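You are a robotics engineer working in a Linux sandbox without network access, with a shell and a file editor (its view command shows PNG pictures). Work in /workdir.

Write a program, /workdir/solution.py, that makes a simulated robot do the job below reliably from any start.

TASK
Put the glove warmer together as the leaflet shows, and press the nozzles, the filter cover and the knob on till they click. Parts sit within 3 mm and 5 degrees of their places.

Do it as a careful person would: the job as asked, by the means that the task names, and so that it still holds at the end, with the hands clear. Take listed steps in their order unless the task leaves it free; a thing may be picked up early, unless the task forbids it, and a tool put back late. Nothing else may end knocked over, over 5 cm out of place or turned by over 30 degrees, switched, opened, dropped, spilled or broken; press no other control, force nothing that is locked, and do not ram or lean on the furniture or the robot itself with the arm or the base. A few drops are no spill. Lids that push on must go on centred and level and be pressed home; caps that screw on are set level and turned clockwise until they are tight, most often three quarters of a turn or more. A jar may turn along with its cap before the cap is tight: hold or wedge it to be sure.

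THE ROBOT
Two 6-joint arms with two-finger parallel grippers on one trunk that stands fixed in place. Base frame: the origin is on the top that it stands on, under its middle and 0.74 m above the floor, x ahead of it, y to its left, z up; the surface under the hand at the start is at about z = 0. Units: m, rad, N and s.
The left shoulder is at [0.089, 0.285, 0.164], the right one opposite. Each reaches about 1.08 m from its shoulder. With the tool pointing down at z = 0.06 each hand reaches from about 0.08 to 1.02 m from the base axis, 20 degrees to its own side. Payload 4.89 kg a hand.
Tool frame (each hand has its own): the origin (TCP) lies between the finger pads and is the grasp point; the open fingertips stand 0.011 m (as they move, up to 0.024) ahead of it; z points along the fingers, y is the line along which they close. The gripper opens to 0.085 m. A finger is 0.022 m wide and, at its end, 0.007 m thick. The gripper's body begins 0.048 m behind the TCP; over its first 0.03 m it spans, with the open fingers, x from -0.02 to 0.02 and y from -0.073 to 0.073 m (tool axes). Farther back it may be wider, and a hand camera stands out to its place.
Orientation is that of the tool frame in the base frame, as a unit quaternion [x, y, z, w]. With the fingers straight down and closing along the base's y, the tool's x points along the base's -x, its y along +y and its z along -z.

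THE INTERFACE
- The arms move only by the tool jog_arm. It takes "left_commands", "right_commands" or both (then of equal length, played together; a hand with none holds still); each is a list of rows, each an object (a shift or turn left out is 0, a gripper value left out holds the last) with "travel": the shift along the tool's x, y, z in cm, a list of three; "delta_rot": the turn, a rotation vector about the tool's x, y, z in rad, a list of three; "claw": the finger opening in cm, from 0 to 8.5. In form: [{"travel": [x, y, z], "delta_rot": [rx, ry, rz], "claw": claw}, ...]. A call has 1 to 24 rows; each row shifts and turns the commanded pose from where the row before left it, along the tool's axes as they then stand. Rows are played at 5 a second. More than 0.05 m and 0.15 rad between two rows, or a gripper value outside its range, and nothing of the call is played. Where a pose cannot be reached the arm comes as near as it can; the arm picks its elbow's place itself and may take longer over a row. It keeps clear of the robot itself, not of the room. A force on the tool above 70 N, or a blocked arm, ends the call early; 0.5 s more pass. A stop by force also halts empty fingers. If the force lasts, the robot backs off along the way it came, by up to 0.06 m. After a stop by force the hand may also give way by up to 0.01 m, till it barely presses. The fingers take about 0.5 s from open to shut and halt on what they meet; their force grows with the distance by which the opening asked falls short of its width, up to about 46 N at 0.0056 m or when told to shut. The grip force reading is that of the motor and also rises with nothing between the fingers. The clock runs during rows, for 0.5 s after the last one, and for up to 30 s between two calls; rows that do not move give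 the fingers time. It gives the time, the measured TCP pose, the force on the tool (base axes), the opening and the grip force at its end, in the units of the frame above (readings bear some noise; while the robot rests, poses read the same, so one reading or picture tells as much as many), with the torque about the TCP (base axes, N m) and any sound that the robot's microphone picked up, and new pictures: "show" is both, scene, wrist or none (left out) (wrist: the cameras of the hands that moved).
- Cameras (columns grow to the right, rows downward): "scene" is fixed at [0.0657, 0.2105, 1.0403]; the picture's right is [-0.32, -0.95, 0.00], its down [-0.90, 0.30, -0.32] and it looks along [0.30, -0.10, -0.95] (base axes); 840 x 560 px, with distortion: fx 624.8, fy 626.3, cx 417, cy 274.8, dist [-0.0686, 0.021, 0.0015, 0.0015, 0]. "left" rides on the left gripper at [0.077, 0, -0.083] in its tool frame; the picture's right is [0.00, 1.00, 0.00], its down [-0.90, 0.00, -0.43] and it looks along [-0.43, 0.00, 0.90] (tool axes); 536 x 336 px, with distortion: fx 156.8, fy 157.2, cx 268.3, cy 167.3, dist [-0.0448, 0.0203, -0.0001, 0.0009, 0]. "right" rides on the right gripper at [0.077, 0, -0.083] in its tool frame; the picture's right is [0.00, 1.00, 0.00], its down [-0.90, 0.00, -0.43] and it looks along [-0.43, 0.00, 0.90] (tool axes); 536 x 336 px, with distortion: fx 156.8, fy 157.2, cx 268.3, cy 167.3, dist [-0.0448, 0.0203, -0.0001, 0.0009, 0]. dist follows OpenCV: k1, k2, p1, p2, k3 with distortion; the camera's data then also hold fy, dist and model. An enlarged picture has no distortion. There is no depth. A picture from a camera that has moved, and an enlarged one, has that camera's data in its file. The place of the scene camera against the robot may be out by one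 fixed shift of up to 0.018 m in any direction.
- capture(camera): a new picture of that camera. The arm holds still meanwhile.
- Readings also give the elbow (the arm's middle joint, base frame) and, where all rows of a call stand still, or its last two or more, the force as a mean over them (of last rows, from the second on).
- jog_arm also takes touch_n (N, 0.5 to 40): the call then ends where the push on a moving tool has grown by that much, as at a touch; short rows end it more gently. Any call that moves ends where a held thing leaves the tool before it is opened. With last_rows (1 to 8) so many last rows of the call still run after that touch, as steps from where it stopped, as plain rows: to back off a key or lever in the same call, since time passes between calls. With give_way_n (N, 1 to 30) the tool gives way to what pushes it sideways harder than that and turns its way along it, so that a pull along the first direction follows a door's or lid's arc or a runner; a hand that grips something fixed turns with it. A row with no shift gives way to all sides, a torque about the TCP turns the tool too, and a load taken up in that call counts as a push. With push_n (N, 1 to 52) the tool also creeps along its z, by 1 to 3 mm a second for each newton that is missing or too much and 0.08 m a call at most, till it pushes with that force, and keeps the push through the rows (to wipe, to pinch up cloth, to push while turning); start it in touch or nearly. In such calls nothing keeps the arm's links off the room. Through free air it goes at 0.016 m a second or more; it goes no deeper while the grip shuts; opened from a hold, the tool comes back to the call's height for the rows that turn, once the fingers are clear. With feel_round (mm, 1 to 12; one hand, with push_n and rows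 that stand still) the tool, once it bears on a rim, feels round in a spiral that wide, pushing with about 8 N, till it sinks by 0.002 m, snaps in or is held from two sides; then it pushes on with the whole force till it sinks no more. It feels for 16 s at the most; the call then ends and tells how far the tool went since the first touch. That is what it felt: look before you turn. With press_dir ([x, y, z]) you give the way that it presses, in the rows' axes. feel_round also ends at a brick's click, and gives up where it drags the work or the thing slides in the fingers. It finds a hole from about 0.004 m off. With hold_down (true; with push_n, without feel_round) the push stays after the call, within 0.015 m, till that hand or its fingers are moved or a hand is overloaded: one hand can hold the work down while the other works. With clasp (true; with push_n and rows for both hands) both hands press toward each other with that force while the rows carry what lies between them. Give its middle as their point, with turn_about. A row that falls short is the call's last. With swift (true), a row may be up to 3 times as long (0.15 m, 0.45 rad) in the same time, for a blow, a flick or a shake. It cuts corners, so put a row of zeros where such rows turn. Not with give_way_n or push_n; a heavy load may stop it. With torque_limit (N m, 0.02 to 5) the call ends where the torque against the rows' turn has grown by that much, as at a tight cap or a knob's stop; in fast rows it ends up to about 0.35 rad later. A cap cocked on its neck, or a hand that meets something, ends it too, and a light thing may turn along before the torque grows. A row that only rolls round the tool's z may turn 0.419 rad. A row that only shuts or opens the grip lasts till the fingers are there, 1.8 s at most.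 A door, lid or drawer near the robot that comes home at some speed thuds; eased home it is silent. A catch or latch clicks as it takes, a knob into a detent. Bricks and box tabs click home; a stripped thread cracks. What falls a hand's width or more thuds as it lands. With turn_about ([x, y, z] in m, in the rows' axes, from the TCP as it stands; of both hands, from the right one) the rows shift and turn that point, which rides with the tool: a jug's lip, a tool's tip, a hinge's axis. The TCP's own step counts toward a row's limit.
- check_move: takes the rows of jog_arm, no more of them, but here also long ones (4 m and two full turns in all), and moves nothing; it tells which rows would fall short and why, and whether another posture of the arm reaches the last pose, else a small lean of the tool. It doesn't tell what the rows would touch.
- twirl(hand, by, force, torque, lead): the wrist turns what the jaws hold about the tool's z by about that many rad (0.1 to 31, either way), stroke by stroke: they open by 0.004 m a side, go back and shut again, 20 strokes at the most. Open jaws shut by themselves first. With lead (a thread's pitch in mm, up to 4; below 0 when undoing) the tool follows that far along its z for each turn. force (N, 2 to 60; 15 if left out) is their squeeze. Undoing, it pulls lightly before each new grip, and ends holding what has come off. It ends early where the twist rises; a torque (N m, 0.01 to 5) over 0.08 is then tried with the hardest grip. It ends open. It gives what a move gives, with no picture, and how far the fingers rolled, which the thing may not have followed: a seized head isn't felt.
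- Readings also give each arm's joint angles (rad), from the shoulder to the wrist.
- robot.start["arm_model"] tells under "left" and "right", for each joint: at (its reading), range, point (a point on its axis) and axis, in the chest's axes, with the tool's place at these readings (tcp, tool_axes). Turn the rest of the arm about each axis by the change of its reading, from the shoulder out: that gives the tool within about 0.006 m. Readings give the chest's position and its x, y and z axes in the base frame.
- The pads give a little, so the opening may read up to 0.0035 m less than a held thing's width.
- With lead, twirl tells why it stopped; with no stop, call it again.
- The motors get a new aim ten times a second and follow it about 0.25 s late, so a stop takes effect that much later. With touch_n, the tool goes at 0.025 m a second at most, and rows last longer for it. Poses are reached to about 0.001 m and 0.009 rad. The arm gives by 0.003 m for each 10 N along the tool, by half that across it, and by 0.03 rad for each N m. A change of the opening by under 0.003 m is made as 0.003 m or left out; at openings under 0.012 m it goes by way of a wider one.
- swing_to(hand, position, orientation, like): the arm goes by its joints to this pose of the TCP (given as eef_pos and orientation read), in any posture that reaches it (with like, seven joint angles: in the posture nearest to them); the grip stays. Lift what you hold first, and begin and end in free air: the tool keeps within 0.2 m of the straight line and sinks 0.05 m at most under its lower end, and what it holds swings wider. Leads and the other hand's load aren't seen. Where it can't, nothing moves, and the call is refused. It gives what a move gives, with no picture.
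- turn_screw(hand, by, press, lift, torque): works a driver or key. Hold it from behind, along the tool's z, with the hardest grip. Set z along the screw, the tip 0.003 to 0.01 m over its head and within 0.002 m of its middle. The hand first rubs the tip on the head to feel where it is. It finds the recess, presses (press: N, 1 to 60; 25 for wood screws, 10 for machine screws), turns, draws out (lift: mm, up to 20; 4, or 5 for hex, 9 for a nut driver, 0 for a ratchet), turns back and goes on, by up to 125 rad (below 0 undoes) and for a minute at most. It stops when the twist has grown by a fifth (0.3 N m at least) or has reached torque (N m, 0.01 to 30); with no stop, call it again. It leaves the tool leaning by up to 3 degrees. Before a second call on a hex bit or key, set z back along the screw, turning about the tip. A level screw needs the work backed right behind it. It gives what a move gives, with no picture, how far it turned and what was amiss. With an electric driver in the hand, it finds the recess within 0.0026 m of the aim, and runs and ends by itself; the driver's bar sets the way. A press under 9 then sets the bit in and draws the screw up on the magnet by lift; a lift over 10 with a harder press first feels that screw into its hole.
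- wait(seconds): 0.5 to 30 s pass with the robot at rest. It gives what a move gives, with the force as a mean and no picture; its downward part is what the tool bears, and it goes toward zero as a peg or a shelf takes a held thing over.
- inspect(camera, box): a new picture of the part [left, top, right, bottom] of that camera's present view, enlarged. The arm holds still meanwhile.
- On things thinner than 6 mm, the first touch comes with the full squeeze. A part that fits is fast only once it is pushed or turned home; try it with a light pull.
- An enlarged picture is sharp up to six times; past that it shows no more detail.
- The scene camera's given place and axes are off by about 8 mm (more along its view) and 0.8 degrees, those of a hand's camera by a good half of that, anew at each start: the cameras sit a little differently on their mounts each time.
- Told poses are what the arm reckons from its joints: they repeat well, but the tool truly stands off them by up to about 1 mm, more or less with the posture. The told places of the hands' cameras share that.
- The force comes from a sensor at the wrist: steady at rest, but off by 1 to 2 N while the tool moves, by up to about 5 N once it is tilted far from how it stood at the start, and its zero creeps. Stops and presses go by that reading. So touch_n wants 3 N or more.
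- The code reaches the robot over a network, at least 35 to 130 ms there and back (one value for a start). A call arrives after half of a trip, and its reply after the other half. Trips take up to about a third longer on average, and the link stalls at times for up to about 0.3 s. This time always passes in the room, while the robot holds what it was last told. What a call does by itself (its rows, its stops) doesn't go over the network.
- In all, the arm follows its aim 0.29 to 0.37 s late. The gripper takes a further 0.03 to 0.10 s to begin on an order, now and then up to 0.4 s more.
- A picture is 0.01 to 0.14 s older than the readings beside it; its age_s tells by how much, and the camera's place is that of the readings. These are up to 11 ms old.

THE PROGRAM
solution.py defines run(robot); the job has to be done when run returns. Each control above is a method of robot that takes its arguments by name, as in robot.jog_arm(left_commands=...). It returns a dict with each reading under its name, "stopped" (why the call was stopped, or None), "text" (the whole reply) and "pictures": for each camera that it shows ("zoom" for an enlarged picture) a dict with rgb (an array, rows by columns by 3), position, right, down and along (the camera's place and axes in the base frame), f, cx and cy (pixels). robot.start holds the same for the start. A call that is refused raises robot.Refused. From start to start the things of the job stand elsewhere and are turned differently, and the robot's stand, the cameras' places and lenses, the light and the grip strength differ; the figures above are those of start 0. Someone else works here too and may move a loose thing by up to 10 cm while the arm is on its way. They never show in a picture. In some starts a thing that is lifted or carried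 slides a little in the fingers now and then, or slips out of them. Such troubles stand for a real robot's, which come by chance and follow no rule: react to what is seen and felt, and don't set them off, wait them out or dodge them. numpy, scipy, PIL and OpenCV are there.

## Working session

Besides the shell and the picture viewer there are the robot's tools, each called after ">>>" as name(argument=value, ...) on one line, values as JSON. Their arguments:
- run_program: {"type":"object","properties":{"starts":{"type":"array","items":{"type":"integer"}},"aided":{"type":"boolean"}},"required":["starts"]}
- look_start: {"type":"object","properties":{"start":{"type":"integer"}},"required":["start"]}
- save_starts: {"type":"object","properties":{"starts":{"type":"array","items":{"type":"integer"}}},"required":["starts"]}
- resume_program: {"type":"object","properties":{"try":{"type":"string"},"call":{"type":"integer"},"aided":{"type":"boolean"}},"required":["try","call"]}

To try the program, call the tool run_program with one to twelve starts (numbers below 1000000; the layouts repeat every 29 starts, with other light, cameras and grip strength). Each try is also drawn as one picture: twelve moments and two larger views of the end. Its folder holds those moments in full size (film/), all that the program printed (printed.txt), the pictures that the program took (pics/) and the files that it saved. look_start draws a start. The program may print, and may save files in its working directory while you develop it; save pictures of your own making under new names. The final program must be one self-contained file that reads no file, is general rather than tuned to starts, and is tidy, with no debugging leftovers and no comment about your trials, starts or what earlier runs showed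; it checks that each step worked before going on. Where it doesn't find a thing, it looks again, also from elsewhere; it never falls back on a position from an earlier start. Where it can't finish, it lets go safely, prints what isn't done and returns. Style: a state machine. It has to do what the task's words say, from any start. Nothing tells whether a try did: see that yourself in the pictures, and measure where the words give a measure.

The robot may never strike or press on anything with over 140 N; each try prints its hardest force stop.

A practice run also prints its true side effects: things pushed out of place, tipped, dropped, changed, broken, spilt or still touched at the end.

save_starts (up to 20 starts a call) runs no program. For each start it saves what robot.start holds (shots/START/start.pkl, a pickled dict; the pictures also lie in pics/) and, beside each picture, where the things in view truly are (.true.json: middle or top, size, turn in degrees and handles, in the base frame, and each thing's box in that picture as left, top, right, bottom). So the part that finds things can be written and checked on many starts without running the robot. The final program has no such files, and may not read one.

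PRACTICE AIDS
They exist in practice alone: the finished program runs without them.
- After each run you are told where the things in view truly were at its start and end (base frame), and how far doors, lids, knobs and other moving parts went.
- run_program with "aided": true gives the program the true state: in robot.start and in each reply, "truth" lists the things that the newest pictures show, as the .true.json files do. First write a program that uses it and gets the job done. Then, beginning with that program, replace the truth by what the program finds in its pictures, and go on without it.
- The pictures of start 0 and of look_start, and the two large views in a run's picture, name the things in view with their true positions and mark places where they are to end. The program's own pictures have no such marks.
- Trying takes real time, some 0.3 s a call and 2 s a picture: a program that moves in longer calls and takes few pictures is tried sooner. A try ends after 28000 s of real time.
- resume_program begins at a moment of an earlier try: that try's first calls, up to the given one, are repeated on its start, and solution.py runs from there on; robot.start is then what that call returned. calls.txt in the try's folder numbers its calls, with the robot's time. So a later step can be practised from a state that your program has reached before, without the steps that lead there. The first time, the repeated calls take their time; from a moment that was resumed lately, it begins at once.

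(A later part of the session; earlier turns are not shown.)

```bash
cd /workdir && ls && wc -l src/*.py && cat src/p1_model.py
```

```text
__pycache__
aided.py
an1.py
an10.py
an11.py
an12.py
an13.py
an2.py
an3.py
an4.py
an5.py
an6.py
an7.py
an8.py
an9.py
ba.py
build.sh
col1.py
dev.py
devrun.py
ed.py
kin.py
main.py
mont.py
mv.py
pics
pr.sh
r1.py
runs
shots
solution.py
src
start0
sv.py
t1.py
t2.py
t3.py
t4.py
t5.py
t6.py
tr.py
tr2.py
vd.py
w
  250 src/p1_model.py
  235 src/p2_plan.py
   88 src/p3_motion.py
  366 src/p4_vision.py
  150 src/p5_eyes.py
  156 src/p6_choose.py
  356 src/p7_job.py
 1601 total
"""Assembles the glove warmer in the leaflet's order, guided by the hand cameras and the wrist force."""
from collections import Counter, namedtuple
from dataclasses import dataclass, field
from enum import Enum, auto

import cv2
import numpy as np
from scipy.ndimage import gaussian_filter1d
from scipy.sparse.csgraph import dijkstra
from scipy.spatial.transform import Rotation

# ---------------------------------------------------------------------------------------------
# Geometry
# ---------------------------------------------------------------------------------------------
EX, EY, EZ = np.eye(3)


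def vec(*values):
    return np.array(values, float)


def norm(v):
    return np.linalg.norm(v, axis=-1)


def unit(v):
    return v / np.maximum(norm(v), 1e-12)[..., None]


def turn(rotvec):
    return Rotation.from_rotvec(rotvec).as_matrix()


def rotvec_of(matrix):
    return Rotation.from_matrix(matrix).as_rotvec()


def heading_of(v):
    return np.arctan2(v[1], v[0])


def wrap(angle):
    return (angle + np.pi) % (2 * np.pi) - np.pi


def pose(position=(0, 0, 0), rotation=np.eye(3)):
    matrix = np.eye(4)
    matrix[:3, :3], matrix[:3, 3] = rotation, position
    return matrix


def flat_pose(x, y, z=0.0, heading=0.0):
    return pose((x, y, z), turn(heading * EZ))


def inverse(frame):
    return pose(-frame[:3, :3].T @ frame[:3, 3], frame[:3, :3].T)


def shifted(frame, by):
    return pose(frame[:3, 3] + by, frame[:3, :3])


def gap_between(a, b):
    """The distance and the angle between two frames."""
    return norm((b - a)[:3, 3]), norm(rotvec_of(a[:3, :3].T @ b[:3, :3]))


def blend(a, b, share):
    return pose((a + share * (b - a))[:3, 3], a[:3, :3] @ turn(share * rotvec_of(a[:3, :3].T @ b[:3, :3])))


def apply(frame, points):
    return points @ frame[:3, :3].T + frame[:3, 3]


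def swing_between(a, b):
    """The smallest rotation that takes the direction a to the direction b."""
    axis = np.cross(a, b)
    return turn(unit(axis) * np.arctan2(norm(axis), a @ b))


def tool_axes(heading, lean=0.0):
    """Tool pointing down with its camera toward `heading`, the fingers leaning that way by `lean`."""
    side = vec(np.cos(heading), np.sin(heading), 0)
    x, z = np.cos(lean) * side + np.sin(lean) * EZ, np.sin(lean) * side - np.cos(lean) * EZ
    return np.column_stack([x, np.cross(z, x), z])


def circle(count):
    angles = np.arange(count) * 2 * np.pi / count
    return np.column_stack([np.cos(angles), np.sin(angles), np.zeros(count)])


# ---------------------------------------------------------------------------------------------
# The product: sizes in m. A part's frame lies in the middle of its foot, with z along its axis.
# The base's frame lies under its middle, with x along the row of sockets toward the timer.
# ---------------------------------------------------------------------------------------------
BASE_HALF = (0.150, 0.076)
DECK = 0.055
SOCKETS = [(x, 0.041) for x in (-0.111, -0.037, 0.037, 0.111)]
SOCKET_COLOURS = ("teal", "orange", "orange", "teal")
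SOCKET_OUTER, SOCKET_INNER, SOCKET_TOP, SOCKET_CHAMFER = 0.0215, 0.0164, 0.079, 0.002
WELL, WELL_INNER, WELL_OUTER, WELL_TOP = (-0.0995, -0.0355), 0.025, 0.028, 0.067
SHAFT, SHAFT_RADIUS, SHAFT_TOP = (0.108, -0.036), 0.003, 0.068
FRAME, FRAME_HALF, FRAME_TOP = (0.008, -0.037), (0.054, 0.029), 0.060
TRAY_HALF, TRAY_CORNER = (0.050, 0.025), 0.005
NECK, NECK_RADIUS, BORE, COLLAR, COLLAR_RADIUS = 0.014, 0.0126, 0.010, 0.004, 0.016
COVER_RINGS, COVER_RING_WIDTH = (0.005, 0.011, 0.017, 0.023), 0.0024
CUP_FLOOR, CUP_TOP, CUP_RADIUS = 0.006, 0.022, 0.023  # the tube holder

# reach: how far above the part's foot the lowest corner of a fingertip lies in the usual grip.
Kind = namedtuple("Kind", "name colour radius height reach")
FILTER = Kind("air filter", "yellow", 0.023, 0.028, 0.015)
COVER = Kind("filter cover", "white", 0.028, 0.020, 0.004)
KNOB = Kind("timer knob", "red", 0.016, 0.020, 0.004)
TRAY = Kind("drip tray", "blue", 0.025, 0.020, 0.008)
LONG_TUBE = Kind("long tube", "white", 0.015, 0.154, 0.112)
SHORT_TUBE = Kind("short tube", "white", 0.015, 0.099, 0.057)
ORANGE_NOZZLE = Kind("orange nozzle", "orange", 0.019, 0.060, 0.010)
TEAL_NOZZLE = Kind("teal nozzle", "teal", 0.019, 0.048, 0.006)
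TUBES = (LONG_TUBE, SHORT_TUBE)
NOZZLES = (ORANGE_NOZZLE, TEAL_NOZZLE)
# The upper ends of the round parts, as (radius, depth under the top).
DOME = ((0.019, 0.020), (0.0132, 0.0054), (0.007, 0.0013), (0.001, 0))
CROWNS = {FILTER: ((0.0228, 0),), COVER: ((0.028, 0.0013), (0.0274, 0)), KNOB: ((0.0158, 0.0016), (0.0151, 0)),
          ORANGE_NOZZLE: DOME, TEAL_NOZZLE: DOME}

# Heights of the part's foot. seat: when it is home; mouth: where it begins to enter;
# proud: the most that it stands over its seat once it has entered.
Step = namedtuple("Step", "kind spot seat mouth proud clicks")
STEPS = (
    Step(FILTER, WELL, DECK, WELL_TOP, 0.005, False),
    Step(COVER, WELL, WELL_TOP + 0.002, DECK + FILTER.height, 0.006, True),
    Step(KNOB, SHAFT, DECK + 0.002, SHAFT_TOP, 0.005, True),
    Step(TRAY, FRAME, DECK, FRAME_TOP, 0.0025, False),
    *(Step(LONG_TUBE, SOCKETS[i], DECK, SOCKET_TOP, 0.006, False) for i in (2, 1)),
    *(Step(SHORT_TUBE, SOCKETS[i], DECK, SOCKET_TOP, 0.006, False) for i in (3, 0)),
    *(Step(nozzle, SOCKETS[i], DECK + tube.height - NECK, DECK + tube.height, 0.0115, True)
      for nozzle, tube, sockets in zip(NOZZLES, TUBES, ((1, 2), (0, 3))) for i in sockets),
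)

LEAFLET_HALF_WIDTH, LEAFLET_DEPTH, LEAFLET_HEIGHT, LEAFLET_LEAN = 0.21, 0.193, 0.265, np.radians(28)

# ---------------------------------------------------------------------------------------------
# The robot. The right arm is the mirror image of the left one.
# ---------------------------------------------------------------------------------------------
HANDS = ("left", "right")
OTHER = {"left": "right", "right": "left"}
MIRROR = {"left": vec(1, 1, 1), "right": vec(1, -1, 1)}
SHOULDER = vec(0.06, 0.42, 0.164)
UPPER_ARM, FOREARM, WRIST_OFFSET, WRIST_LINK, HAND_LENGTH = 0.425, 0.392, 0.134, 0.1, 0.242
SHOULDER_BULGE = 0.082  # radius of the housing at the root of the upper arm
JOINT_LOW = vec(-2.9, -0.85, 0.25, -1.1, 0.35, -3.0)
JOINT_HIGH = vec(2.9, 1.9, 2.66, 4.7, 2.79, 3.0)
FULL_OPENING, PAD_HALF_WIDTH = 0.085, 0.011
CAMERA_IN_TOOL = pose((0.0771, 0, -0.0832), vec((0, -0.9034, -0.4288), (1, 0, 0), (0, -0.4288, 0.9034)))


def forward(hand, joints):
    """Tool poses and the arm's key points for joint angles of shape (n, 6)."""
    q = np.atleast_2d(joints).T[..., None]
    out = np.cos(q[0]) * EX - np.sin(q[0]) * EY
    across = np.cross(EZ, out)

    def link(angle):
        return np.sin(angle) * out + np.cos(angle) * EZ

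    pitch = q[1] + q[2] - q[3] + np.pi / 2
    elbow = SHOULDER + UPPER_ARM * link(q[1])
    wrist = elbow + FOREARM * link(q[1] + q[2])
    centre = wrist - WRIST_OFFSET * across + WRIST_LINK * link(pitch)
    z = np.sin(q[4]) * link(pitch + np.pi / 2) - np.cos(q[4]) * across
    x = np.sin(q[5]) * np.cross(z, link(pitch)) - np.cos(q[5]) * link(pitch)
    m = MIRROR[hand]
    tools = np.tile(np.eye(4), (len(z), 1, 1))
    tools[:, :3] = np.stack([x * m, np.cross(z * m, x * m), z * m, (centre + HAND_LENGTH * z) * m], -1)
    return tools, (across * m, elbow * m, wrist * m, centre * m)


def backward(hand, tools):
    """Joint angles (n, 6) for tool poses, and which of them lie within the joints' ranges."""
    tools = np.asarray(tools).reshape(-1, 4, 4)
    x, z, tcp = (tools[:, :3, column] * MIRROR[hand] for column in (0, 2, 3))
    centre = tcp - HAND_LENGTH * z - SHOULDER
    radius = norm(centre[:, :2])
    swing = np.arctan2(centre[:, 1], centre[:, 0]) + np.arcsin(np.minimum(WRIST_OFFSET / radius, 1))
    out = np.cos(swing)[:, None] * EX + np.sin(swing)[:, None] * EY
    pitch = np.arctan2((z * out).sum(1), z[:, 2]) % (2 * np.pi) - np.pi / 2
    link = np.sin(pitch)[:, None] * out + np.cos(pitch)[:, None] * EZ
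    wrist = centre - WRIST_LINK * link
    far, high = (wrist * out).sum(1), wrist[:, 2]
    bend = (far ** 2 + high ** 2 - UPPER_ARM ** 2 - FOREARM ** 2) / (2 * UPPER_ARM * FOREARM)
    elbow = np.arccos(np.clip(bend, -1, 1))
    lift = np.arctan2(far, high) - np.arctan2(FOREARM * np.sin(elbow), UPPER_ARM + FOREARM * np.cos(elbow))
    joints = np.column_stack([
        -swing, lift, elbow, lift + elbow + np.pi / 2 - pitch,
        np.arccos(np.clip(-(z * np.cross(EZ, out)).sum(1), -1, 1)),
        np.arctan2((x * np.cross(z, link)).sum(1), -(x * link).sum(1))])
    return joints, (radius > WRIST_OFFSET + 0.02) & ((joints > JOINT_LOW) & (joints < JOINT_HIGH)).all(1)


def fingertip(opening):
    """How far the fingertips stand ahead of the TCP."""
    return np.sqrt(0.0575 ** 2 - (opening / 2 - 0.0055) ** 2) - 0.033


PAD_BALLS = 12


def hand_balls(opening):
    """Balls (x, y, z, radius) that fill the hand, in the tool frame; those of the pads come first."""
    half, tip = opening / 2, fingertip(opening)
    balls = [(x * wide, side * (half + radius), tip - back, radius)
             for wide, back, radius in ((0.0075, 0.0035, 0.0035), (0.004, 0.015, 0.0075), (0.004, 0.029, 0.0075))
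             for x in (-1, 1) for side in (-1, 1)]
    for side in (-1, 1):
        balls += [(0, side * (half + 0.016), tip - 0.049, 0.016), (0, side * 0.018, -0.069, 0.021),
                  (0, side * (0.043 + 0.15 * opening), -0.058, 0.018),
                  (0, side * (0.040 + 0.15 * opening), -0.078, 0.016)]
    balls += [(0, 0, z, 0.040) for z in (-0.118, -0.15, -0.18, -0.21)]
    balls += [(-0.044, 0, -0.092, 0.017), (-0.044, 0, -0.11, 0.017), (0.081, 0, -0.094, 0.024)]
    return np.array(balls)


def part_balls(kind):
    """Balls that fill a part, in its own frame."""
    if kind is TRAY:
        return np.array([(x, y, 0.01, 0.012) for x in np.linspace(-0.04, 0.04, 5) for y in (-0.015, 0.015)])
    if kind.height < 2 * kind.radius:
        r = kind.height / 2
        return np.array([(x, y, r, r) for x, y, _ in circle(8) * (kind.radius - r)])
    count = int(kind.height / kind.radius) + 1
    return np.array([(0, 0, z, kind.radius) for z in np.linspace(kind.radius, kind.height - kind.radius, count)])


def arm_rods(hand, joints):
    """The arm's links as rods (start, end, radius), from the foot to the wrist."""
    tools, (across, elbow, wrist, centre) = forward(hand, joints)
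    shoulder = np.broadcast_to(SHOULDER * MIRROR[hand], across.shape)
    z = tools[:, :3, 2]
    return tools, [
        (shoulder - 0.12 * EZ, shoulder + 0.02 * EZ, 0.068),
        (shoulder - 0.038 * across, shoulder - 0.158 * across, 0.061),
        (shoulder - 0.138 * across, elbow - 0.138 * across, 0.05),
        (elbow - 0.01 * across, elbow - 0.15 * across, 0.058),
        (elbow - 0.007 * across, wrist - 0.007 * across, 0.042),
        (wrist + 0.013 * across, wrist - WRIST_OFFSET * across, 0.042),
        (wrist - WRIST_OFFSET * across, centre, 0.042),
        (centre - 0.025 * z, centre + 0.03 * z, 0.042)]
```

```bash
cd /workdir && cat src/p2_plan.py src/p3_motion.py
```

```text
# ---------------------------------------------------------------------------------------------
# What stands in the room, and how much room an arm has in it
# ---------------------------------------------------------------------------------------------
# A box with the half sizes `half` about `frame`, or a cylinder along its z if `round`.
Solid = namedtuple("Solid", "frame half round margin")
Grip = namedtuple("Grip", "opening load", defaults=(None,))  # load: balls of a held part, tool frame
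MAST = Solid(flat_pose(-0.015, 0, 0.5), vec(0.035, 0.035, 0.5), True, 0.03)
MAST_FOOT = Solid(flat_pose(-0.015, 0, 0.05), vec(0.06, 0.06, 0.05), True, 0.015)
FIXTURES = [MAST, MAST_FOOT]
SELF_MARGIN, ARMS_MARGIN = 0.022, 0.04


@dataclass(eq=False)
class Part:
    kind: Kind
    frame: np.ndarray
    step: Step = None  # the step whose place it has taken
    clicked: bool = False

    @property
    def foot(self):
        return self.frame[:3, 3]

    @property
    def axis(self):
        return self.frame[:3, 2]

    @property
    def middle(self):
        return self.foot + self.axis * self.kind.height / 2

    @property
    def upright(self):
        return self.axis[2] > 0.9

    def solid(self):
        half = TRAY_HALF if self.kind is TRAY else (self.kind.radius, self.kind.radius)
        return Solid(pose(self.middle, self.frame[:3, :3]), vec(*half, self.kind.height / 2),
                     self.kind is not TRAY, 0.003)


def block(frame, spot, half, bottom, top, is_round=False, margin=0.001):
    return Solid(frame @ flat_pose(*spot, (bottom + top) / 2), vec(*half, (top - bottom) / 2), is_round, margin)


@dataclass
class World:
    base: np.ndarray = None
    leaflet: np.ndarray = None  # the middle of the sheet's lower edge, with y pointing behind the sheet
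    cups: list = field(default_factory=list)  # the places of the tube holder's cups
    parts: list = field(default_factory=list)

    def place_of(self, step):
        return self.base @ flat_pose(*step.spot, step.seat)

    def part_at(self, step):
        return next((part for part in self.parts if part.step is step), None)

    def missing(self):
        """The kinds of the parts whose whereabouts aren't known, once for each part."""
        kinds = [step.kind for step in STEPS]
        for part in self.parts:
            kinds.remove(part.kind)
        return kinds

    def has_room(self, part):
        return all(distance_to_solid(solid, part.middle) > 0.002 for solid in self.solids())

    def add(self, part):
        self.parts.append(part)
        if part.kind in TUBES and part.upright:
            self.cups.append(part.foot[:2])

    def move_base(self, base):
        """Puts the base, and the parts that sit on it, in a new place."""
        for part in self.parts:
            if part.step:
                part.frame = base @ inverse(self.base) @ part.frame
        self.base = base

    def part_solids(self, without=()):
        return [part.solid() for part in self.parts if part not in without]

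    def socket_solids(self):
        return [block(self.base, spot, (SOCKET_OUTER,) * 2, DECK, SOCKET_TOP, True) for spot in SOCKETS]

    def leaflet_solid(self):
        sheet = self.leaflet @ pose(rotation=turn(-LEAFLET_LEAN * EX))
        return block(sheet, (0, 0.08), (LEAFLET_HALF_WIDTH, 0.08), 0, LEAFLET_HEIGHT / np.cos(LEAFLET_LEAN), margin=0.006)

    def solids(self, without=()):
        found = FIXTURES + self.part_solids(without)
        found += [block(flat_pose(*cup), (0, 0), (0.036, 0.036), 0, CUP_FLOOR) for cup in self.cups]
        found += [block(flat_pose(*cup), (0, 0), (CUP_RADIUS,) * 2, 0, CUP_TOP, True) for cup in self.cups]
        if self.base is not None:
            found += [block(self.base, (0, 0), BASE_HALF, 0, DECK), block(self.base, FRAME, FRAME_HALF, DECK, FRAME_TOP),
                      block(self.base, WELL, (WELL_OUTER,) * 2, DECK, WELL_TOP, True),
                      block(self.base, SHAFT, (SHAFT_RADIUS,) * 2, DECK, SHAFT_TOP, True), *self.socket_solids()]
        if self.leaflet is not None:
            found.append(self.leaflet_solid())
        return found


def arm_solids(hand, joints):
    """Cylinders that cover an arm up to its wrist."""
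    return [Solid(pose((start[0] + end[0]) / 2, swing_between(EZ, unit(end[0] - start[0]))),
                  vec(radius, radius, norm(end[0] - start[0]) / 2 + radius / 2), True, 0.012)
            for start, end, radius in arm_rods(hand, joints)[1]]


def distance_to_solid(solid, points):
    local = np.abs((points - solid.frame[:3, 3]) @ solid.frame[:3, :3])
    if solid.round:
        beyond = np.stack([norm(local[..., :2]), local[..., 2]], -1) - solid.half[1:]
    else:
        beyond = local - solid.half
    return norm(np.maximum(beyond, 0)) + np.minimum(beyond.max(-1), 0) - solid.margin


def distance_to_rod(rod, points):
    start, end, radius = rod
    along, offset = (end - start)[:, None], points - start[:, None]
    share = np.clip((offset * along).sum(-1) / (along ** 2).sum(-1), 0, 1)
    return norm(offset - share[..., None] * along) - radius


def placed_balls(tools, balls):
    return balls[:, :3] @ tools[:, :3, :3].transpose(0, 2, 1) + tools[:, None, :3, 3], balls[:, 3]


def rod_balls(rods):
    counts = [int(norm(end[0] - start[0]) / (0.6 * radius)) + 2 for start, end, radius in rods]
    centres = [np.linspace(start, end, n, axis=1) for (start, end, _), n in zip(rods, counts)]
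    return np.concatenate(centres, 1), np.repeat([rod[2] for rod in rods], counts)


class Space:
    """The room as one arm finds it, with the other arm at rest."""

    def __init__(self, hand, solids, other_joints=None, floor=0.0):
        """Things that aren't among the solids may reach up to `floor`."""
        self.hand, self.solids, self.floor, self.other_rods = hand, solids, floor, []
        if other_joints is not None:
            tools, self.other_rods = arm_rods(OTHER[hand], other_joints)
            tcp, z = tools[:, :3, 3], tools[:, :3, 2]
            self.other_rods.append((tcp - 0.04 * z, tcp - 0.12 * z, 0.09))

    def clearance(self, joints, grip):
        """The least free distance at each posture."""
        tools, rods = arm_rods(self.hand, joints)
        balls = hand_balls(grip.opening)
        hand, hand_radii = placed_balls(tools, balls if grip.load is None else np.vstack([balls, grip.load]))
        links, link_radii = rod_balls(rods[1:])
        wrist, wrist_radii = rod_balls(rods[6:])
        points, radii = np.concatenate([hand, links], 1), np.r_[hand_radii, link_radii]
        fingers_only = np.r_[np.zeros(PAD_BALLS), np.full(len(radii) - PAD_BALLS, 0.003)]
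        free = points[..., 2] - 0.001
        for solid in self.solids:
            free = np.minimum(free, distance_to_solid(solid, points))
        for rod in self.other_rods:
            free = np.minimum(free, distance_to_rod(rod, points) - ARMS_MARGIN)
        free = (free - radii - fingers_only).min(1)
        for solid in self.solids[len(FIXTURES):]:
            free = np.minimum(free, distance_to_solid(solid, rods[2][0]) - SHOULDER_BULGE)
        for rod in rods[:3] + rods[4:5]:
            free = np.minimum(free, (distance_to_rod(rod, hand) - hand_radii).min(1) - SELF_MARGIN)
        free = np.minimum(free, (distance_to_rod(rods[2], wrist) - wrist_radii).min(1) - SELF_MARGIN)
        return np.minimum(free, (hand[..., 2] - hand_radii).min(1) - self.floor)

    def room_at(self, tools, grip):
        """Joint angles and clearance for tool poses; the clearance is -1 where they are out of reach."""
        joints, valid = backward(self.hand, tools)
        free = np.full(len(joints), -1.0)
        if valid.any():
            free[valid] = self.clearance(joints[valid], grip)
        return joints, free

    def route(self, start, goal, grip):
        """The postures that lead from `start` to `goal` by a short, clear way, or None."""
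        ends = np.array([start, goal])
        at_ends = self.clearance(ends, grip)
        for wanted, count in ((0.015, 40), (0.012, 160), (0.005, 240)):
            def clear(postures):
                from_ends = np.abs(postures[:, None] - ends).max(2)
                needed = np.minimum(wanted, (at_ends - 0.002 + 2 * wanted * from_ends).min(1))
                return self.clearance(postures, grip) > needed

            stops = self._stops(ends, count)
            nodes = np.vstack([ends, stops[clear(stops)]])
            tcp = forward(self.hand, nodes)[0][:, :3, 3]
            costs = norm(tcp[:, None] - tcp) + 0.15 * norm(nodes[:, None] - nodes) + 0.02
            passed = set()
            for _ in range(500):
                before, path = dijkstra(costs, indices=1, return_predecessors=True)[1], [0]
                while before[path[-1]] >= 0:
                    path.append(before[path[-1]])
                if path[-1] != 1:
                    break
                for leg in (leg for leg in zip(path, path[1:]) if leg not in passed):
                    if not clear(interpolate(self.hand, nodes[list(leg)], 0.012, 0.06)).all():
                        costs[leg] = costs[leg[::-1]] = 0
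                        break
                    passed.add(leg)
                else:
                    return nodes[path]
        return None

    def _stops(self, ends, count):
        """Postures to pass through: above both ends, and scattered over the way between them."""
        tools = forward(self.hand, ends)[0]
        outward = unit((tools[:, :3, 3] - SHOULDER * MIRROR[self.hand]) * vec(1, 1, 0))
        stops = [shifted(tool, rise * EZ + out * away) for tool, away in zip(tools, outward)
                 for rise, out in ((0.025, 0), (0.05, 0), (0.09, 0), (0.14, 0), (0.2, 0), (0.28, 0), (0.1, 0.06), (0.2, 0.1))]
        rng = np.random.default_rng(count)
        for shares in rng.uniform(size=(count, 2, 1)):
            tool, turned = forward(self.hand, ends[0] + shares * (ends[1] - ends[0]))[0]
            place = tool[:3, 3] + rng.uniform(0, 0.25) * (rng.uniform(-0.5, 0.5, 3) + EZ)
            stops.append(pose(place, tool_axes(heading_of(turned[:3, 0]), rng.uniform(-0.1, 0.5))))
        joints, valid = backward(self.hand, stops)
        return joints[valid]


def interpolate(hand, corners, stride, twist):
    """Postures along straight lines in joint space, no more than about `stride` m and `twist` rad apart."""
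    way = [corners[:1]]
    for start, end in zip(corners[:-1], corners[1:]):
        tools = forward(hand, np.linspace(start, end, 9))[0]
        length = 8 * norm(np.diff(tools[:, :3, 3], axis=0)).max()
        angle = 8 * norm(rotvec_of(tools[:-1, :3, :3].transpose(0, 2, 1) @ tools[1:, :3, :3])).max()
        count = max(length / stride, angle / twist, np.abs(end - start).max() / (1.5 * twist))
        if count > 1e-3:
            way.append(np.linspace(start, end, int(count) + 2)[1:])
    return np.concatenate(way)


# ---------------------------------------------------------------------------------------------
# Moving the arms
# ---------------------------------------------------------------------------------------------
class Trouble(Exception):
    """A step did not go as planned; the state machine decides what to try next."""


class NoWay(Trouble):
    """The arm hasn't moved, for want of a clear way."""


class Arms:
    """The robot's controls in terms of poses in the base frame."""

    def __init__(self, robot):
        self.robot, self.readings = robot, robot.start
        self.aim = {hand: self.tool(hand) for hand in HANDS}
        self.clicked = False

    def tool(self, hand):
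        return pose(self.readings[f"{hand}_eef_pos"], Rotation.from_quat(self.readings[f"{hand}_orientation"]).as_matrix())

    def joints(self, hand):
        return np.delete(self.readings[f"{hand}_joint angles"], 2)

    def opening(self, hand):
        return self.readings[f"{hand}_finger_gap"]

    def force(self, hand):
        return vec(*self.readings.get(f"{hand}_mean force", self.readings[f"{hand}_force"]))

    def note(self, reply):
        self.readings = reply
        self.clicked |= any(sound in str(reply.get("heard")) for sound in ("snap", "click"))
        return reply["stopped"]

    def rows_to(self, hand, tools):
        steps = [inverse(a) @ b for a, b in zip([self.aim[hand], *tools[:-1]], tools)]
        return [{"travel": (100 * step[:3, 3]).tolist(), "delta_rot": rotvec_of(step[:3, :3]).tolist()} for step in steps]

    def follow(self, hand, tools, opening=None, **options):
        """Plays one row for each pose; returns why the arm was stopped, or None."""
        for first in range(0, len(tools), 24):
            chunk = tools[first:first + 24]
            rows = self.rows_to(hand, chunk)
            if opening is not None:
                rows[0]["claw"] = 100 * opening
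            stopped = self.note(self.robot.jog_arm(**{f"{hand}_commands": rows}, **options))
            # Each move ends a little off by chance, so only half of a small miss is put down to the arm's sag.
            near = np.all(np.less(gap_between(chunk[-1], self.tool(hand)), (0.004, 0.03)))
            self.aim[hand] = blend(chunk[-1], self.tool(hand), 0.5 if near and not stopped else 1)
            if stopped:
                return stopped
        return None

    def line(self, hand, goal, stride=0.03, rest=1, **options):
        """Moves the tool along a straight line, then rests for some rows."""
        start = self.aim[hand]
        distance, angle = gap_between(start, goal)
        count = int(max(distance / stride, angle / 0.1)) + 1
        tools = [blend(start, goal, share) for share in np.arange(1, count + 1) / count]
        return self.follow(hand, tools + [goal] * rest, **options)

    def settle(self, hand, goal):
        """Takes out what a move has fallen short of its goal."""
        for _ in range(3):
            if np.any(np.greater(gap_between(goal, self.tool(hand)), (0.0008, 0.007))):
                self.line(hand, goal, rest=2)

    def travel(self, hand, corners, opening=None):
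        way = interpolate(hand, corners, 0.04, 0.135)
        tools = list(forward(hand, way)[0])
        return self.follow(hand, tools[1:] + tools[-1:], opening)

    def set_opening(self, hand, opening):
        return self.follow(hand, [self.aim[hand]] * 2, opening)

    def swing(self, hand, joints):
        """Goes to a posture by the joints, which also turns a wrist over."""
        tool = forward(hand, joints)[0][0]
        self.note(self.robot.swing_to(hand=hand, position=tool[:3, 3].tolist(), like=np.insert(joints, 2, 0).tolist(),
                                      orientation=Rotation.from_matrix(tool[:3, :3]).as_quat().tolist()))
        self.aim[hand] = self.tool(hand)

    def rest(self):
        self.note(self.robot.wait(seconds=0.5))
```

```bash
cd /workdir && cat src/p4_vision.py
```

```text
# ---------------------------------------------------------------------------------------------
# What things look like
# ---------------------------------------------------------------------------------------------
# Colours as (log red/green, log blue/green), in light that gives the table the first tone of wood.
PALETTE = {
    "wood": [(0.32, -0.53), (0.27, -0.44), (0.42, -0.70)],
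    "grey": [(0.03, -0.12)],
    "yellow": [(0.14, -0.95), (0.22, -1.5)],
    "orange": [(0.62, -0.75), (0.75, -1.25), (1.0, -1.0)],
    "red": [(0.55, -0.2), (1.2, -0.3)],
    "teal": [(-0.5, -0.12), (-1.0, -0.12)],
    "blue": [(-0.25, 0.25), (-0.5, 0.55)],
}
# pieces: convex point sets with their colours. marks: points on edges in faces that look along +z,
# each with the direction that leads from the bright side to the dark one. Below `sunk` it is hidden.
Shape = namedtuple("Shape", "pieces marks sunk", defaults=(-1,))
NO_MARKS = np.zeros((0, 2, 3))


def lathe(profile, spot=(0, 0)):
    return np.vstack([circle(48) * radius + (*spot, z) for radius, z in profile])


def box_corners(xs, ys, zs):
    return vec(*((x, y, z) for x in xs for y in ys for z in zs))


def hull_of(solid):
    x, y, z = solid.half + solid.margin
    return apply(solid.frame, lathe([(x, -z), (x, z)]) if solid.round else box_corners((-x, x), (-y, y), (-z, z)))


def ring_marks(radius, z, outward, spot=(0, 0), count=32):
    return np.stack([circle(count) * radius + (*spot, z), circle(count) * outward], 1)


def base_shape():
    sockets = [(lathe([(SOCKET_OUTER, DECK), (SOCKET_OUTER, SOCKET_TOP)], spot), f"glossy {colour}")
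               for spot, colour in zip(SOCKETS, SOCKET_COLOURS)]
    ticks = []
    for angle in np.radians(np.arange(-30, 211, 30)):
        tick = flat_pose(*SHAFT, DECK, angle)
        ticks += [(apply(tick, vec(radius, side * 0.0008, 0)), side * tick[:3, 1])
                  for radius in (0.024, 0.027) for side in (-1, 1)]
        ticks += [(apply(tick, vec(0.0254 + side * 0.0033, 0, 0)), side * tick[:3, 0]) for side in (-1, 1)]
    return Shape(sockets, np.array(ticks))


def part_shape(kind):
    radius, height, marks = kind.radius, kind.height, NO_MARKS
    if kind is TRAY:
        corners = box_corners(*((TRAY_CORNER - half, half - TRAY_CORNER) for half in TRAY_HALF), (0,))
        wall = [(TRAY_CORNER, 0), (TRAY_CORNER, height - 0.001), (TRAY_CORNER - 0.0008, height)]
        pieces = [np.vstack([lathe(wall, corner[:2]) for corner in corners])]
    elif kind in TUBES:
        pieces = [lathe([(r, low), (r, high)]) for r, low, high in (
            (radius, 0, height - NECK), (COLLAR_RADIUS, height - NECK - COLLAR, height - NECK),
            (NECK_RADIUS, height - NECK, height))]
        marks = ring_marks(BORE, height, -1, count=48)
    else:
        pieces = [lathe([(CROWNS[kind][0][0], 0)] + [(r, height - depth) for r, depth in CROWNS[kind]])]
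    if kind is COVER:
        marks = np.vstack([ring_marks(ring + side * COVER_RING_WIDTH / 2, height, -side, count=16)
                           for ring in COVER_RINGS for side in (-1, 1)])
    return Shape([(piece, kind.colour) for piece in pieces], marks)


def leaflet_shape():
    top = LEAFLET_HEIGHT * vec(0, np.tan(LEAFLET_LEAN), 1)
    corners = [side * LEAFLET_HALF_WIDTH * EX + share * top for side in (-1, 1) for share in (0, 1)]
    return Shape([(np.array(corners), "white")], NO_MARKS)


def hand_pieces(opening):
    """Convex point sets, in the tool frame, that cover the hand as its camera sees it."""
    half, tip = opening / 2, fingertip(opening)
    pieces = [box_corners((-0.02, 0.02), (-0.073, 0.073), (-0.06, -0.048)),
              box_corners((-0.02, 0.03), (-0.073, 0.073), (-0.09, -0.06))]
    for side in (-1, 1):
        sections = [box_corners((-wide, wide), (side * inner, side * outer), (z,)) for wide, inner, outer, z in (
            (0.011, half, half + 0.008, tip), (0.011, half, half + 0.014, tip - 0.037),
            (0.015, half, half + 0.028, tip - 0.04), (0.02, 0.006, 0.062 + 0.15 * opening, -0.055))]
        pieces += [np.vstack(pair) for pair in zip(sections, sections[1:])]
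    return pieces


BASE_SHAPE, LEAFLET_SHAPE = base_shape(), leaflet_shape()
SHAPES = {step.kind: part_shape(step.kind) for step in STEPS}


# ---------------------------------------------------------------------------------------------
# Pictures
# ---------------------------------------------------------------------------------------------
def told_frame(picture):
    axes = np.column_stack([picture[name] for name in ("right", "down", "along")])
    return pose(picture["position"], Rotation.from_matrix(axes).as_matrix())


@dataclass
class Camera:
    mount: np.ndarray  # its told frame in the tool frame
    lens: dict  # the data of its plain pictures
    correction: np.ndarray = field(default_factory=pose)  # its true frame in the told one
    table: np.ndarray = None  # the table's colour in its pictures

    def box_around(self, tool, points):
        """The part of the plain picture to enlarge so as to see those of the points that are in it."""
        size = vec(*self.lens["rgb"].shape[1::-1])
        local = apply(inverse(tool @ self.mount @ self.correction), points)
        flat = local[:, :2] / np.maximum(local[:, 2:], 0.005)
        radial = np.minimum((flat ** 2).sum(1, keepdims=True), 3)
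        flat *= np.polyval([*self.lens["dist"][1::-1], 1], radial)
        pixels = np.clip(flat * self.lens["f"] + (self.lens["cx"], self.lens["cy"]), 0, size)
        half = size / 2 * np.clip(((np.ptp(pixels, axis=0) + 12) / size).max(), 1 / 6, 1)
        middle = np.clip((pixels.min(0) + pixels.max(0)) / 2, half, size - half)
        return np.r_[middle - half, middle + half].round().astype(int).tolist()


class View:
    """An undistorted picture of a hand camera."""

    def __init__(self, camera, picture, opening, arms=()):
        self.camera, self.told, self.opening, self.arms = camera, told_frame(picture), opening, list(arms)
        self.tool = self.told @ inverse(camera.mount)
        self.rgb = cv2.GaussianBlur(picture["rgb"].astype(np.float32), (0, 0), 0.8)
        self.focal, self.centre = picture["f"], vec(picture["cx"], picture["cy"])
        self.masks = {}
        if camera.table is None:
            tone = np.log(self.rgb + 8)
            wooden = norm(tone[..., ::2] - tone[..., 1:2] - PALETTE["wood"][0]) < 0.22
            camera.table = np.median(self.rgb[wooden & (self.open_area() > 0)], 0)

    @property
    def frame(self):
        return self.told @ self.camera.correction

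    @property
    def eye(self):
        return self.frame[:3, 3]

    def project(self, points):
        """The pixels and depths of points."""
        local = apply(inverse(self.frame), points)
        depth = np.maximum(local[..., 2], 0.005)
        return local[..., :2] / depth[..., None] * self.focal + self.centre, depth

    def sample(self, image, pixels, outside=0.0):
        places = np.clip(pixels, -1e4, 1e4).astype(np.float32).reshape(len(pixels), -1, 2)
        values = cv2.remap(image, places, None, cv2.INTER_LINEAR, borderValue=(outside,) * 3)
        return values.reshape(pixels.shape[:-1] + image.shape[2:])

    def mask(self, colour):
        """How surely each pixel has this colour, from 0 to 1."""
        if not self.masks:
            tone = np.log(self.rgb + 8) - np.log(self.camera.table + 8).astype(np.float32)
            chroma = tone[..., ::2] - tone[..., 1:2] + np.float32(PALETTE["wood"][0])
            away = {name: np.min([norm(chroma - np.float32(tone)) for tone in tones], 0) for name, tones in PALETTE.items()}
            second = np.sort(list(away.values()), 0)[:2]
            for name, distance in away.items():
                self.masks[name] = np.clip(0.5 + (second.sum(0) - 2 * np.minimum(distance, second[1])
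                                                  - np.maximum(distance - second[1], 0)) / 0.16, 0, 1)
            self.masks["white"] = self.masks["grey"] * np.minimum(np.exp(tone[..., 1]) / 1.3, 1)
            for name in SOCKET_COLOURS:  # a highlight washes the colour out, but not to the deck's grey
                self.masks[f"glossy {name}"] = np.maximum(self.masks[name], 0.6 * (1 - self.masks["grey"]))
        return self.masks[colour]

    def open_area(self, screens=()):
        """1 where neither the hand nor any of the solids `screens` covers the picture."""
        area = np.ones(self.rgb.shape[:2], np.float32)
        for points in [apply(self.tool, piece) for piece in hand_pieces(self.opening)] + [*map(hull_of, screens)]:
            pixels, depth = self.project(points)
            if depth.max() > 0.02:
                cv2.fillConvexPoly(area, cv2.convexHull(np.clip(pixels, -2e4, 2e4).astype(np.int32)), 0)
        return cv2.erode(area, np.ones((7, 7), np.uint8), borderValue=0)


# ---------------------------------------------------------------------------------------------
# Fitting a shape to the edges in pictures
# ---------------------------------------------------------------------------------------------
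# support: the share of the edges in sight that were found; sight: the share that was in sight.
Fit = namedtuple("Fit", "frame support sight")


def outline(view, points, count=72):
    """Points on the outline of a convex point set, the outward normals there, and its polygon."""
    pixels, depth = view.project(points)
    corners = cv2.convexHull(pixels.astype(np.float32), returnPoints=False)[:, 0]
    following = np.roll(corners, -1)
    sides = pixels[following] - pixels[corners]
    run = np.r_[0, np.cumsum(norm(sides) * (depth[corners] + depth[following]))]
    place = np.interp((np.arange(count) + 0.5) / count * run[-1], run, np.arange(len(run)))
    side, share = place.astype(int), place[:, None] % 1
    normals = unit(sides[side]) @ vec((0, -1), (1, 0))
    return points[corners[side]] * (1 - share) + points[following[side]] * share, normals, pixels[corners]


def expected_edges(view, shape, frame, with_marks):
    """Yields the points, picture normals and inner colour (None for marks) of the shape's edges."""
    outlines = [outline(view, apply(frame, piece)) for piece, _ in shape.pieces]
    for (points, normals, polygon), (_, colour) in zip(outlines, shape.pieces):
        beyond, bare = view.project(points)[0] + 2 * normals, apply(inverse(frame), points)[:, 2] > shape.sunk
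        for other in (other.astype(np.float32) for _, _, other in outlines if other is not polygon):
            bare &= [cv2.pointPolygonTest(other, pixel, False) < 0 for pixel in beyond.tolist()]
        yield points[bare], normals[bare], colour
    if with_marks and len(shape.marks):
        points, across = apply(frame, shape.marks[:, 0]), shape.marks[:, 1] @ frame[:3, :3].T
        along = view.project(points + 1e-4 * np.cross(across, frame[:3, 2]))[0] - view.project(points)[0]
        facing = unit(view.eye - points) @ frame[:3, 2] > 0.3
        yield points[facing], (unit(along) @ vec((0, -1), (1, 0)))[facing], None


def edge_offsets(view, points, normals, colour, reach):
    """How far out along its normal the edge near each point lies (m; nan where there is none)."""
    pixels, depth = view.project(points)
    scale = depth / view.focal
    span = np.clip(reach / scale, 2.0, 60)
    steps = np.arange(-2 * int(span.max()) - 10, 2 * int(span.max()) + 11) / 2
    lines = pixels[:, None] + steps[:, None] * normals[:, None]
    sideways = normals[:, None, ::-1] * (1, -1)
    profile = sum(view.sample(view.rgb, lines + offset * sideways, np.nan) for offset in (-1, 0, 1)) / 3
    slope = gaussian_filter1d(profile, 1.5, 1, order=1)
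    if colour is None:
        strength = -slope.mean(2) / (gaussian_filter1d(profile.mean(2), 3, 1) + 20) * 40
        weight = np.ones_like(strength)
    else:
        inside = view.sample(view.mask(colour), lines)
        inner, outer = np.roll(inside, 6, 1), np.roll(inside, -6, 1)
        strength, weight = norm(slope), (inner - outer) / (inner + 0.3)
    peak = (strength >= np.roll(strength, 1, 1)) & (strength > np.roll(strength, -1, 1))
    usable = peak & (np.abs(steps) <= span[:, None]) & (weight > 0.15) & (strength > 1)
    merit = np.where(usable, np.sqrt(np.abs(strength)) * weight * (1 - 0.5 * (steps / span[:, None]) ** 2), 0)
    best, rows = np.clip(merit.argmax(1), 1, None), np.arange(len(points))
    before, at, after = (strength[rows, best + offset] for offset in (-1, 0, 1))
    fraction = 0.5 * (before - after) / np.minimum(before - 2 * at + after, -1e-6)
    return np.where(usable.any(1), (steps[best] + fraction / 2) * scale, np.nan)


def measure(view, area, shape, frame, reach):
    """Edge points in sight, the ways that move them along their normals, their offsets, and their share."""
    found, total = [(np.zeros((0, 3)), np.zeros((0, 3)), np.zeros(0))], 0
    for points, normals, colour in expected_edges(view, shape, frame, reach < 0.0025):
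        total += len(points)
        seen = view.sample(area, view.project(points)[0]) > 0.99 if len(points) else []
        if np.any(seen):
            points, normals = points[seen], normals[seen]
            slant = ((view.project(points)[0] - view.centre) / view.focal * normals).sum(1)
            ways = np.column_stack([normals, -slant]) @ view.frame[:3, :3].T
            found.append((points, ways, edge_offsets(view, points, normals, colour, reach)))
    points, ways, offsets = map(np.concatenate, zip(*found))
    return points, ways, offsets, len(points) / max(total, 1)


def leverage(points, ways, pivot):
    """The change of each edge offset for a shift along, and a turn about, each axis of `pivot`."""
    return np.column_stack([ways @ pivot[:3, :3], np.cross(points - pivot[:3, 3], ways) @ pivot[:3, :3]])


def fit(views, areas, shape, frame, pivot, slack, reach, camera_slack=(0,) * 6):
    """Moves `frame` until the shape's edges meet those in the views, which must lie within `reach`.

    `slack` tells how freely it may shift along and turn about the axes of `pivot`. With `camera_slack`
    the mounting of the views' camera is corrected too.
    """
    slack, change = np.r_[slack, camera_slack], np.zeros(12)
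    start, camera = inverse(pivot) @ frame, views[0].camera
    mounting = camera.correction
    blur = np.mean([norm(view.eye - frame[:3, 3]) / view.focal for view in views])
    reaches = [r for r in reach * 0.62 ** np.arange(12) if r > 0.0012] + [0.0012] * 2
    for reach in reaches:
        measures = [measure(view, area, shape, frame, reach) for view, area in zip(views, areas)]
        levers = np.vstack([np.hstack([leverage(points, ways, pivot), -leverage(points, ways, view.frame)])
                            for view, (points, ways, _, _) in zip(views, measures)]) * slack
        offsets = np.concatenate([offsets for _, _, offsets, _ in measures])
        levers, found = levers[np.isfinite(offsets)], offsets[np.isfinite(offsets)]
        if len(found) < 8:
            return Fit(frame, 0.0, max(sight for *_, sight in measures))
        step, trust = np.zeros(12), 20 * len(views) / len(offsets) / 0.0002 ** 2
        for tolerance in np.maximum(reach * vec(1, 0.6, 0.4, 0.3), 0.0005 + 1.5 * blur):
            weighted = levers.T * trust / (1 + ((found - levers @ step) / tolerance) ** 2) ** 2
            step = np.linalg.solve(weighted @ levers + np.eye(12), weighted @ found - change)
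        change += step
        moved = change * slack
        frame = pivot @ pose(moved[:3], turn(moved[3:6])) @ start
        camera.correction = mounting @ pose(moved[6:9], turn(moved[9:]))
    agreeing = np.abs(found - levers @ step) < 0.0005 + 0.6 * blur
    return Fit(frame, agreeing.sum() / len(offsets), max(sight for *_, sight in measures))


# ---------------------------------------------------------------------------------------------
# Searching the table
# ---------------------------------------------------------------------------------------------
CELL = 0.004
TABLE_GRID = np.stack(np.meshgrid(np.arange(-0.1, 0.76, CELL), np.arange(-0.66, 0.8, CELL), [0.0], indexing="ij"), -1)[:, :, 0]
# A cue: points of a thing, all at one height, where a colour counts for it, or against it if weight < 0.
Cue = namedtuple("Cue", "colour weight points")


class TableMap:
    """The colours that a set of views shows in level planes over the table."""

    def __init__(self, views, areas):
        self.views, self.areas, self.planes = views, areas, {}

    def plane(self, colour, z):
        key = colour, round(z, 3)
        if key not in self.planes:
            total, count = 0, 0
            for view, area in zip(self.views, self.areas):
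                pixels = view.project(TABLE_GRID + z * EZ)[0]
                seen = view.sample(area, pixels)
                total, count = total + seen * view.sample(view.mask(colour), pixels), count + seen
            self.planes[key] = total / np.maximum(count, 1)
        return self.planes[key]

    def search(self, cues, headings, count, apart, least):
        """The level poses at which the cues match best, with their scores."""
        scores = []
        for heading in headings:
            score = 0
            for cue in cues:
                cells = np.round(cue.points @ turn(heading * EZ).T / CELL).astype(int)[:, :2]
                middle = np.abs(cells).max(0)
                kernel = np.zeros(2 * middle + 1, np.float32)
                np.add.at(kernel, tuple((cells + middle).T), cue.weight / len(cells))
                score = score + cv2.filter2D(self.plane(cue.colour, cue.points[0, 2]), -1, kernel,
                                             borderType=cv2.BORDER_CONSTANT)
            scores.append(score)
        best, chosen, found = np.max(scores, 0), np.argmax(scores, 0), []
        while len(found) < count and best.max() > least:
            cell = np.unravel_index(best.argmax(), best.shape)
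            found.append((flat_pose(*TABLE_GRID[cell], headings[chosen[cell]]), best[cell]))
            best[norm(TABLE_GRID - TABLE_GRID[cell]) < apart] = 0
        return found


def row_of(xs, y, z):
    return box_corners(xs, (y,), (z,))


def base_cues():
    along = np.linspace(-0.14, 0.14, 15)
    rims = [Cue(colour, 0.25, circle(16) * (SOCKET_OUTER - 0.0025) + (*spot, SOCKET_TOP))
            for spot, colour in zip(SOCKETS, SOCKET_COLOURS)]
    return rims + [Cue("grey", 0.4, row_of(along, -0.04, DECK)), Cue("grey", -0.2, row_of(along, 0.11, DECK))]


def leaflet_cues():
    along, slope = np.linspace(-1, 1, 21) * (LEAFLET_HALF_WIDTH - 0.006), np.tan(LEAFLET_LEAN)
    beside = (-LEAFLET_HALF_WIDTH - 0.012, LEAFLET_HALF_WIDTH + 0.012)
    return [Cue("grey", 0.4, row_of(along, 0.008 * slope, 0.008)), Cue("grey", -0.4, row_of(along, -0.008, 0)),
            Cue("white", 0.3, row_of(along, 0.12 * slope, 0.12)), Cue("white", 0.3, row_of(along, 0.24 * slope, 0.24)),
            Cue("grey", -0.1, row_of(beside, 0.008 * slope, 0.008))]


def part_cues(part):
    """Cuts through a part that rests at the origin, and a ring round the highest one."""
    solid, steps = part.solid(), np.arange(-24, 25) * CELL
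    low, high = (extreme(hull_of(solid._replace(margin=0))[:, 2]) for extreme in (min, max))
    cues = []
    for share in (0.3, 0.6, 0.85):
        points = box_corners(steps, steps, (low + share * (high - low),))
        away = distance_to_solid(solid, points) + solid.margin
        cues.append(Cue(part.kind.colour, 1 / 3, points[away < -0.002]))
    return cues + [Cue(part.kind.colour, -0.6, points[np.abs(away - 0.012) < 0.003])]
```

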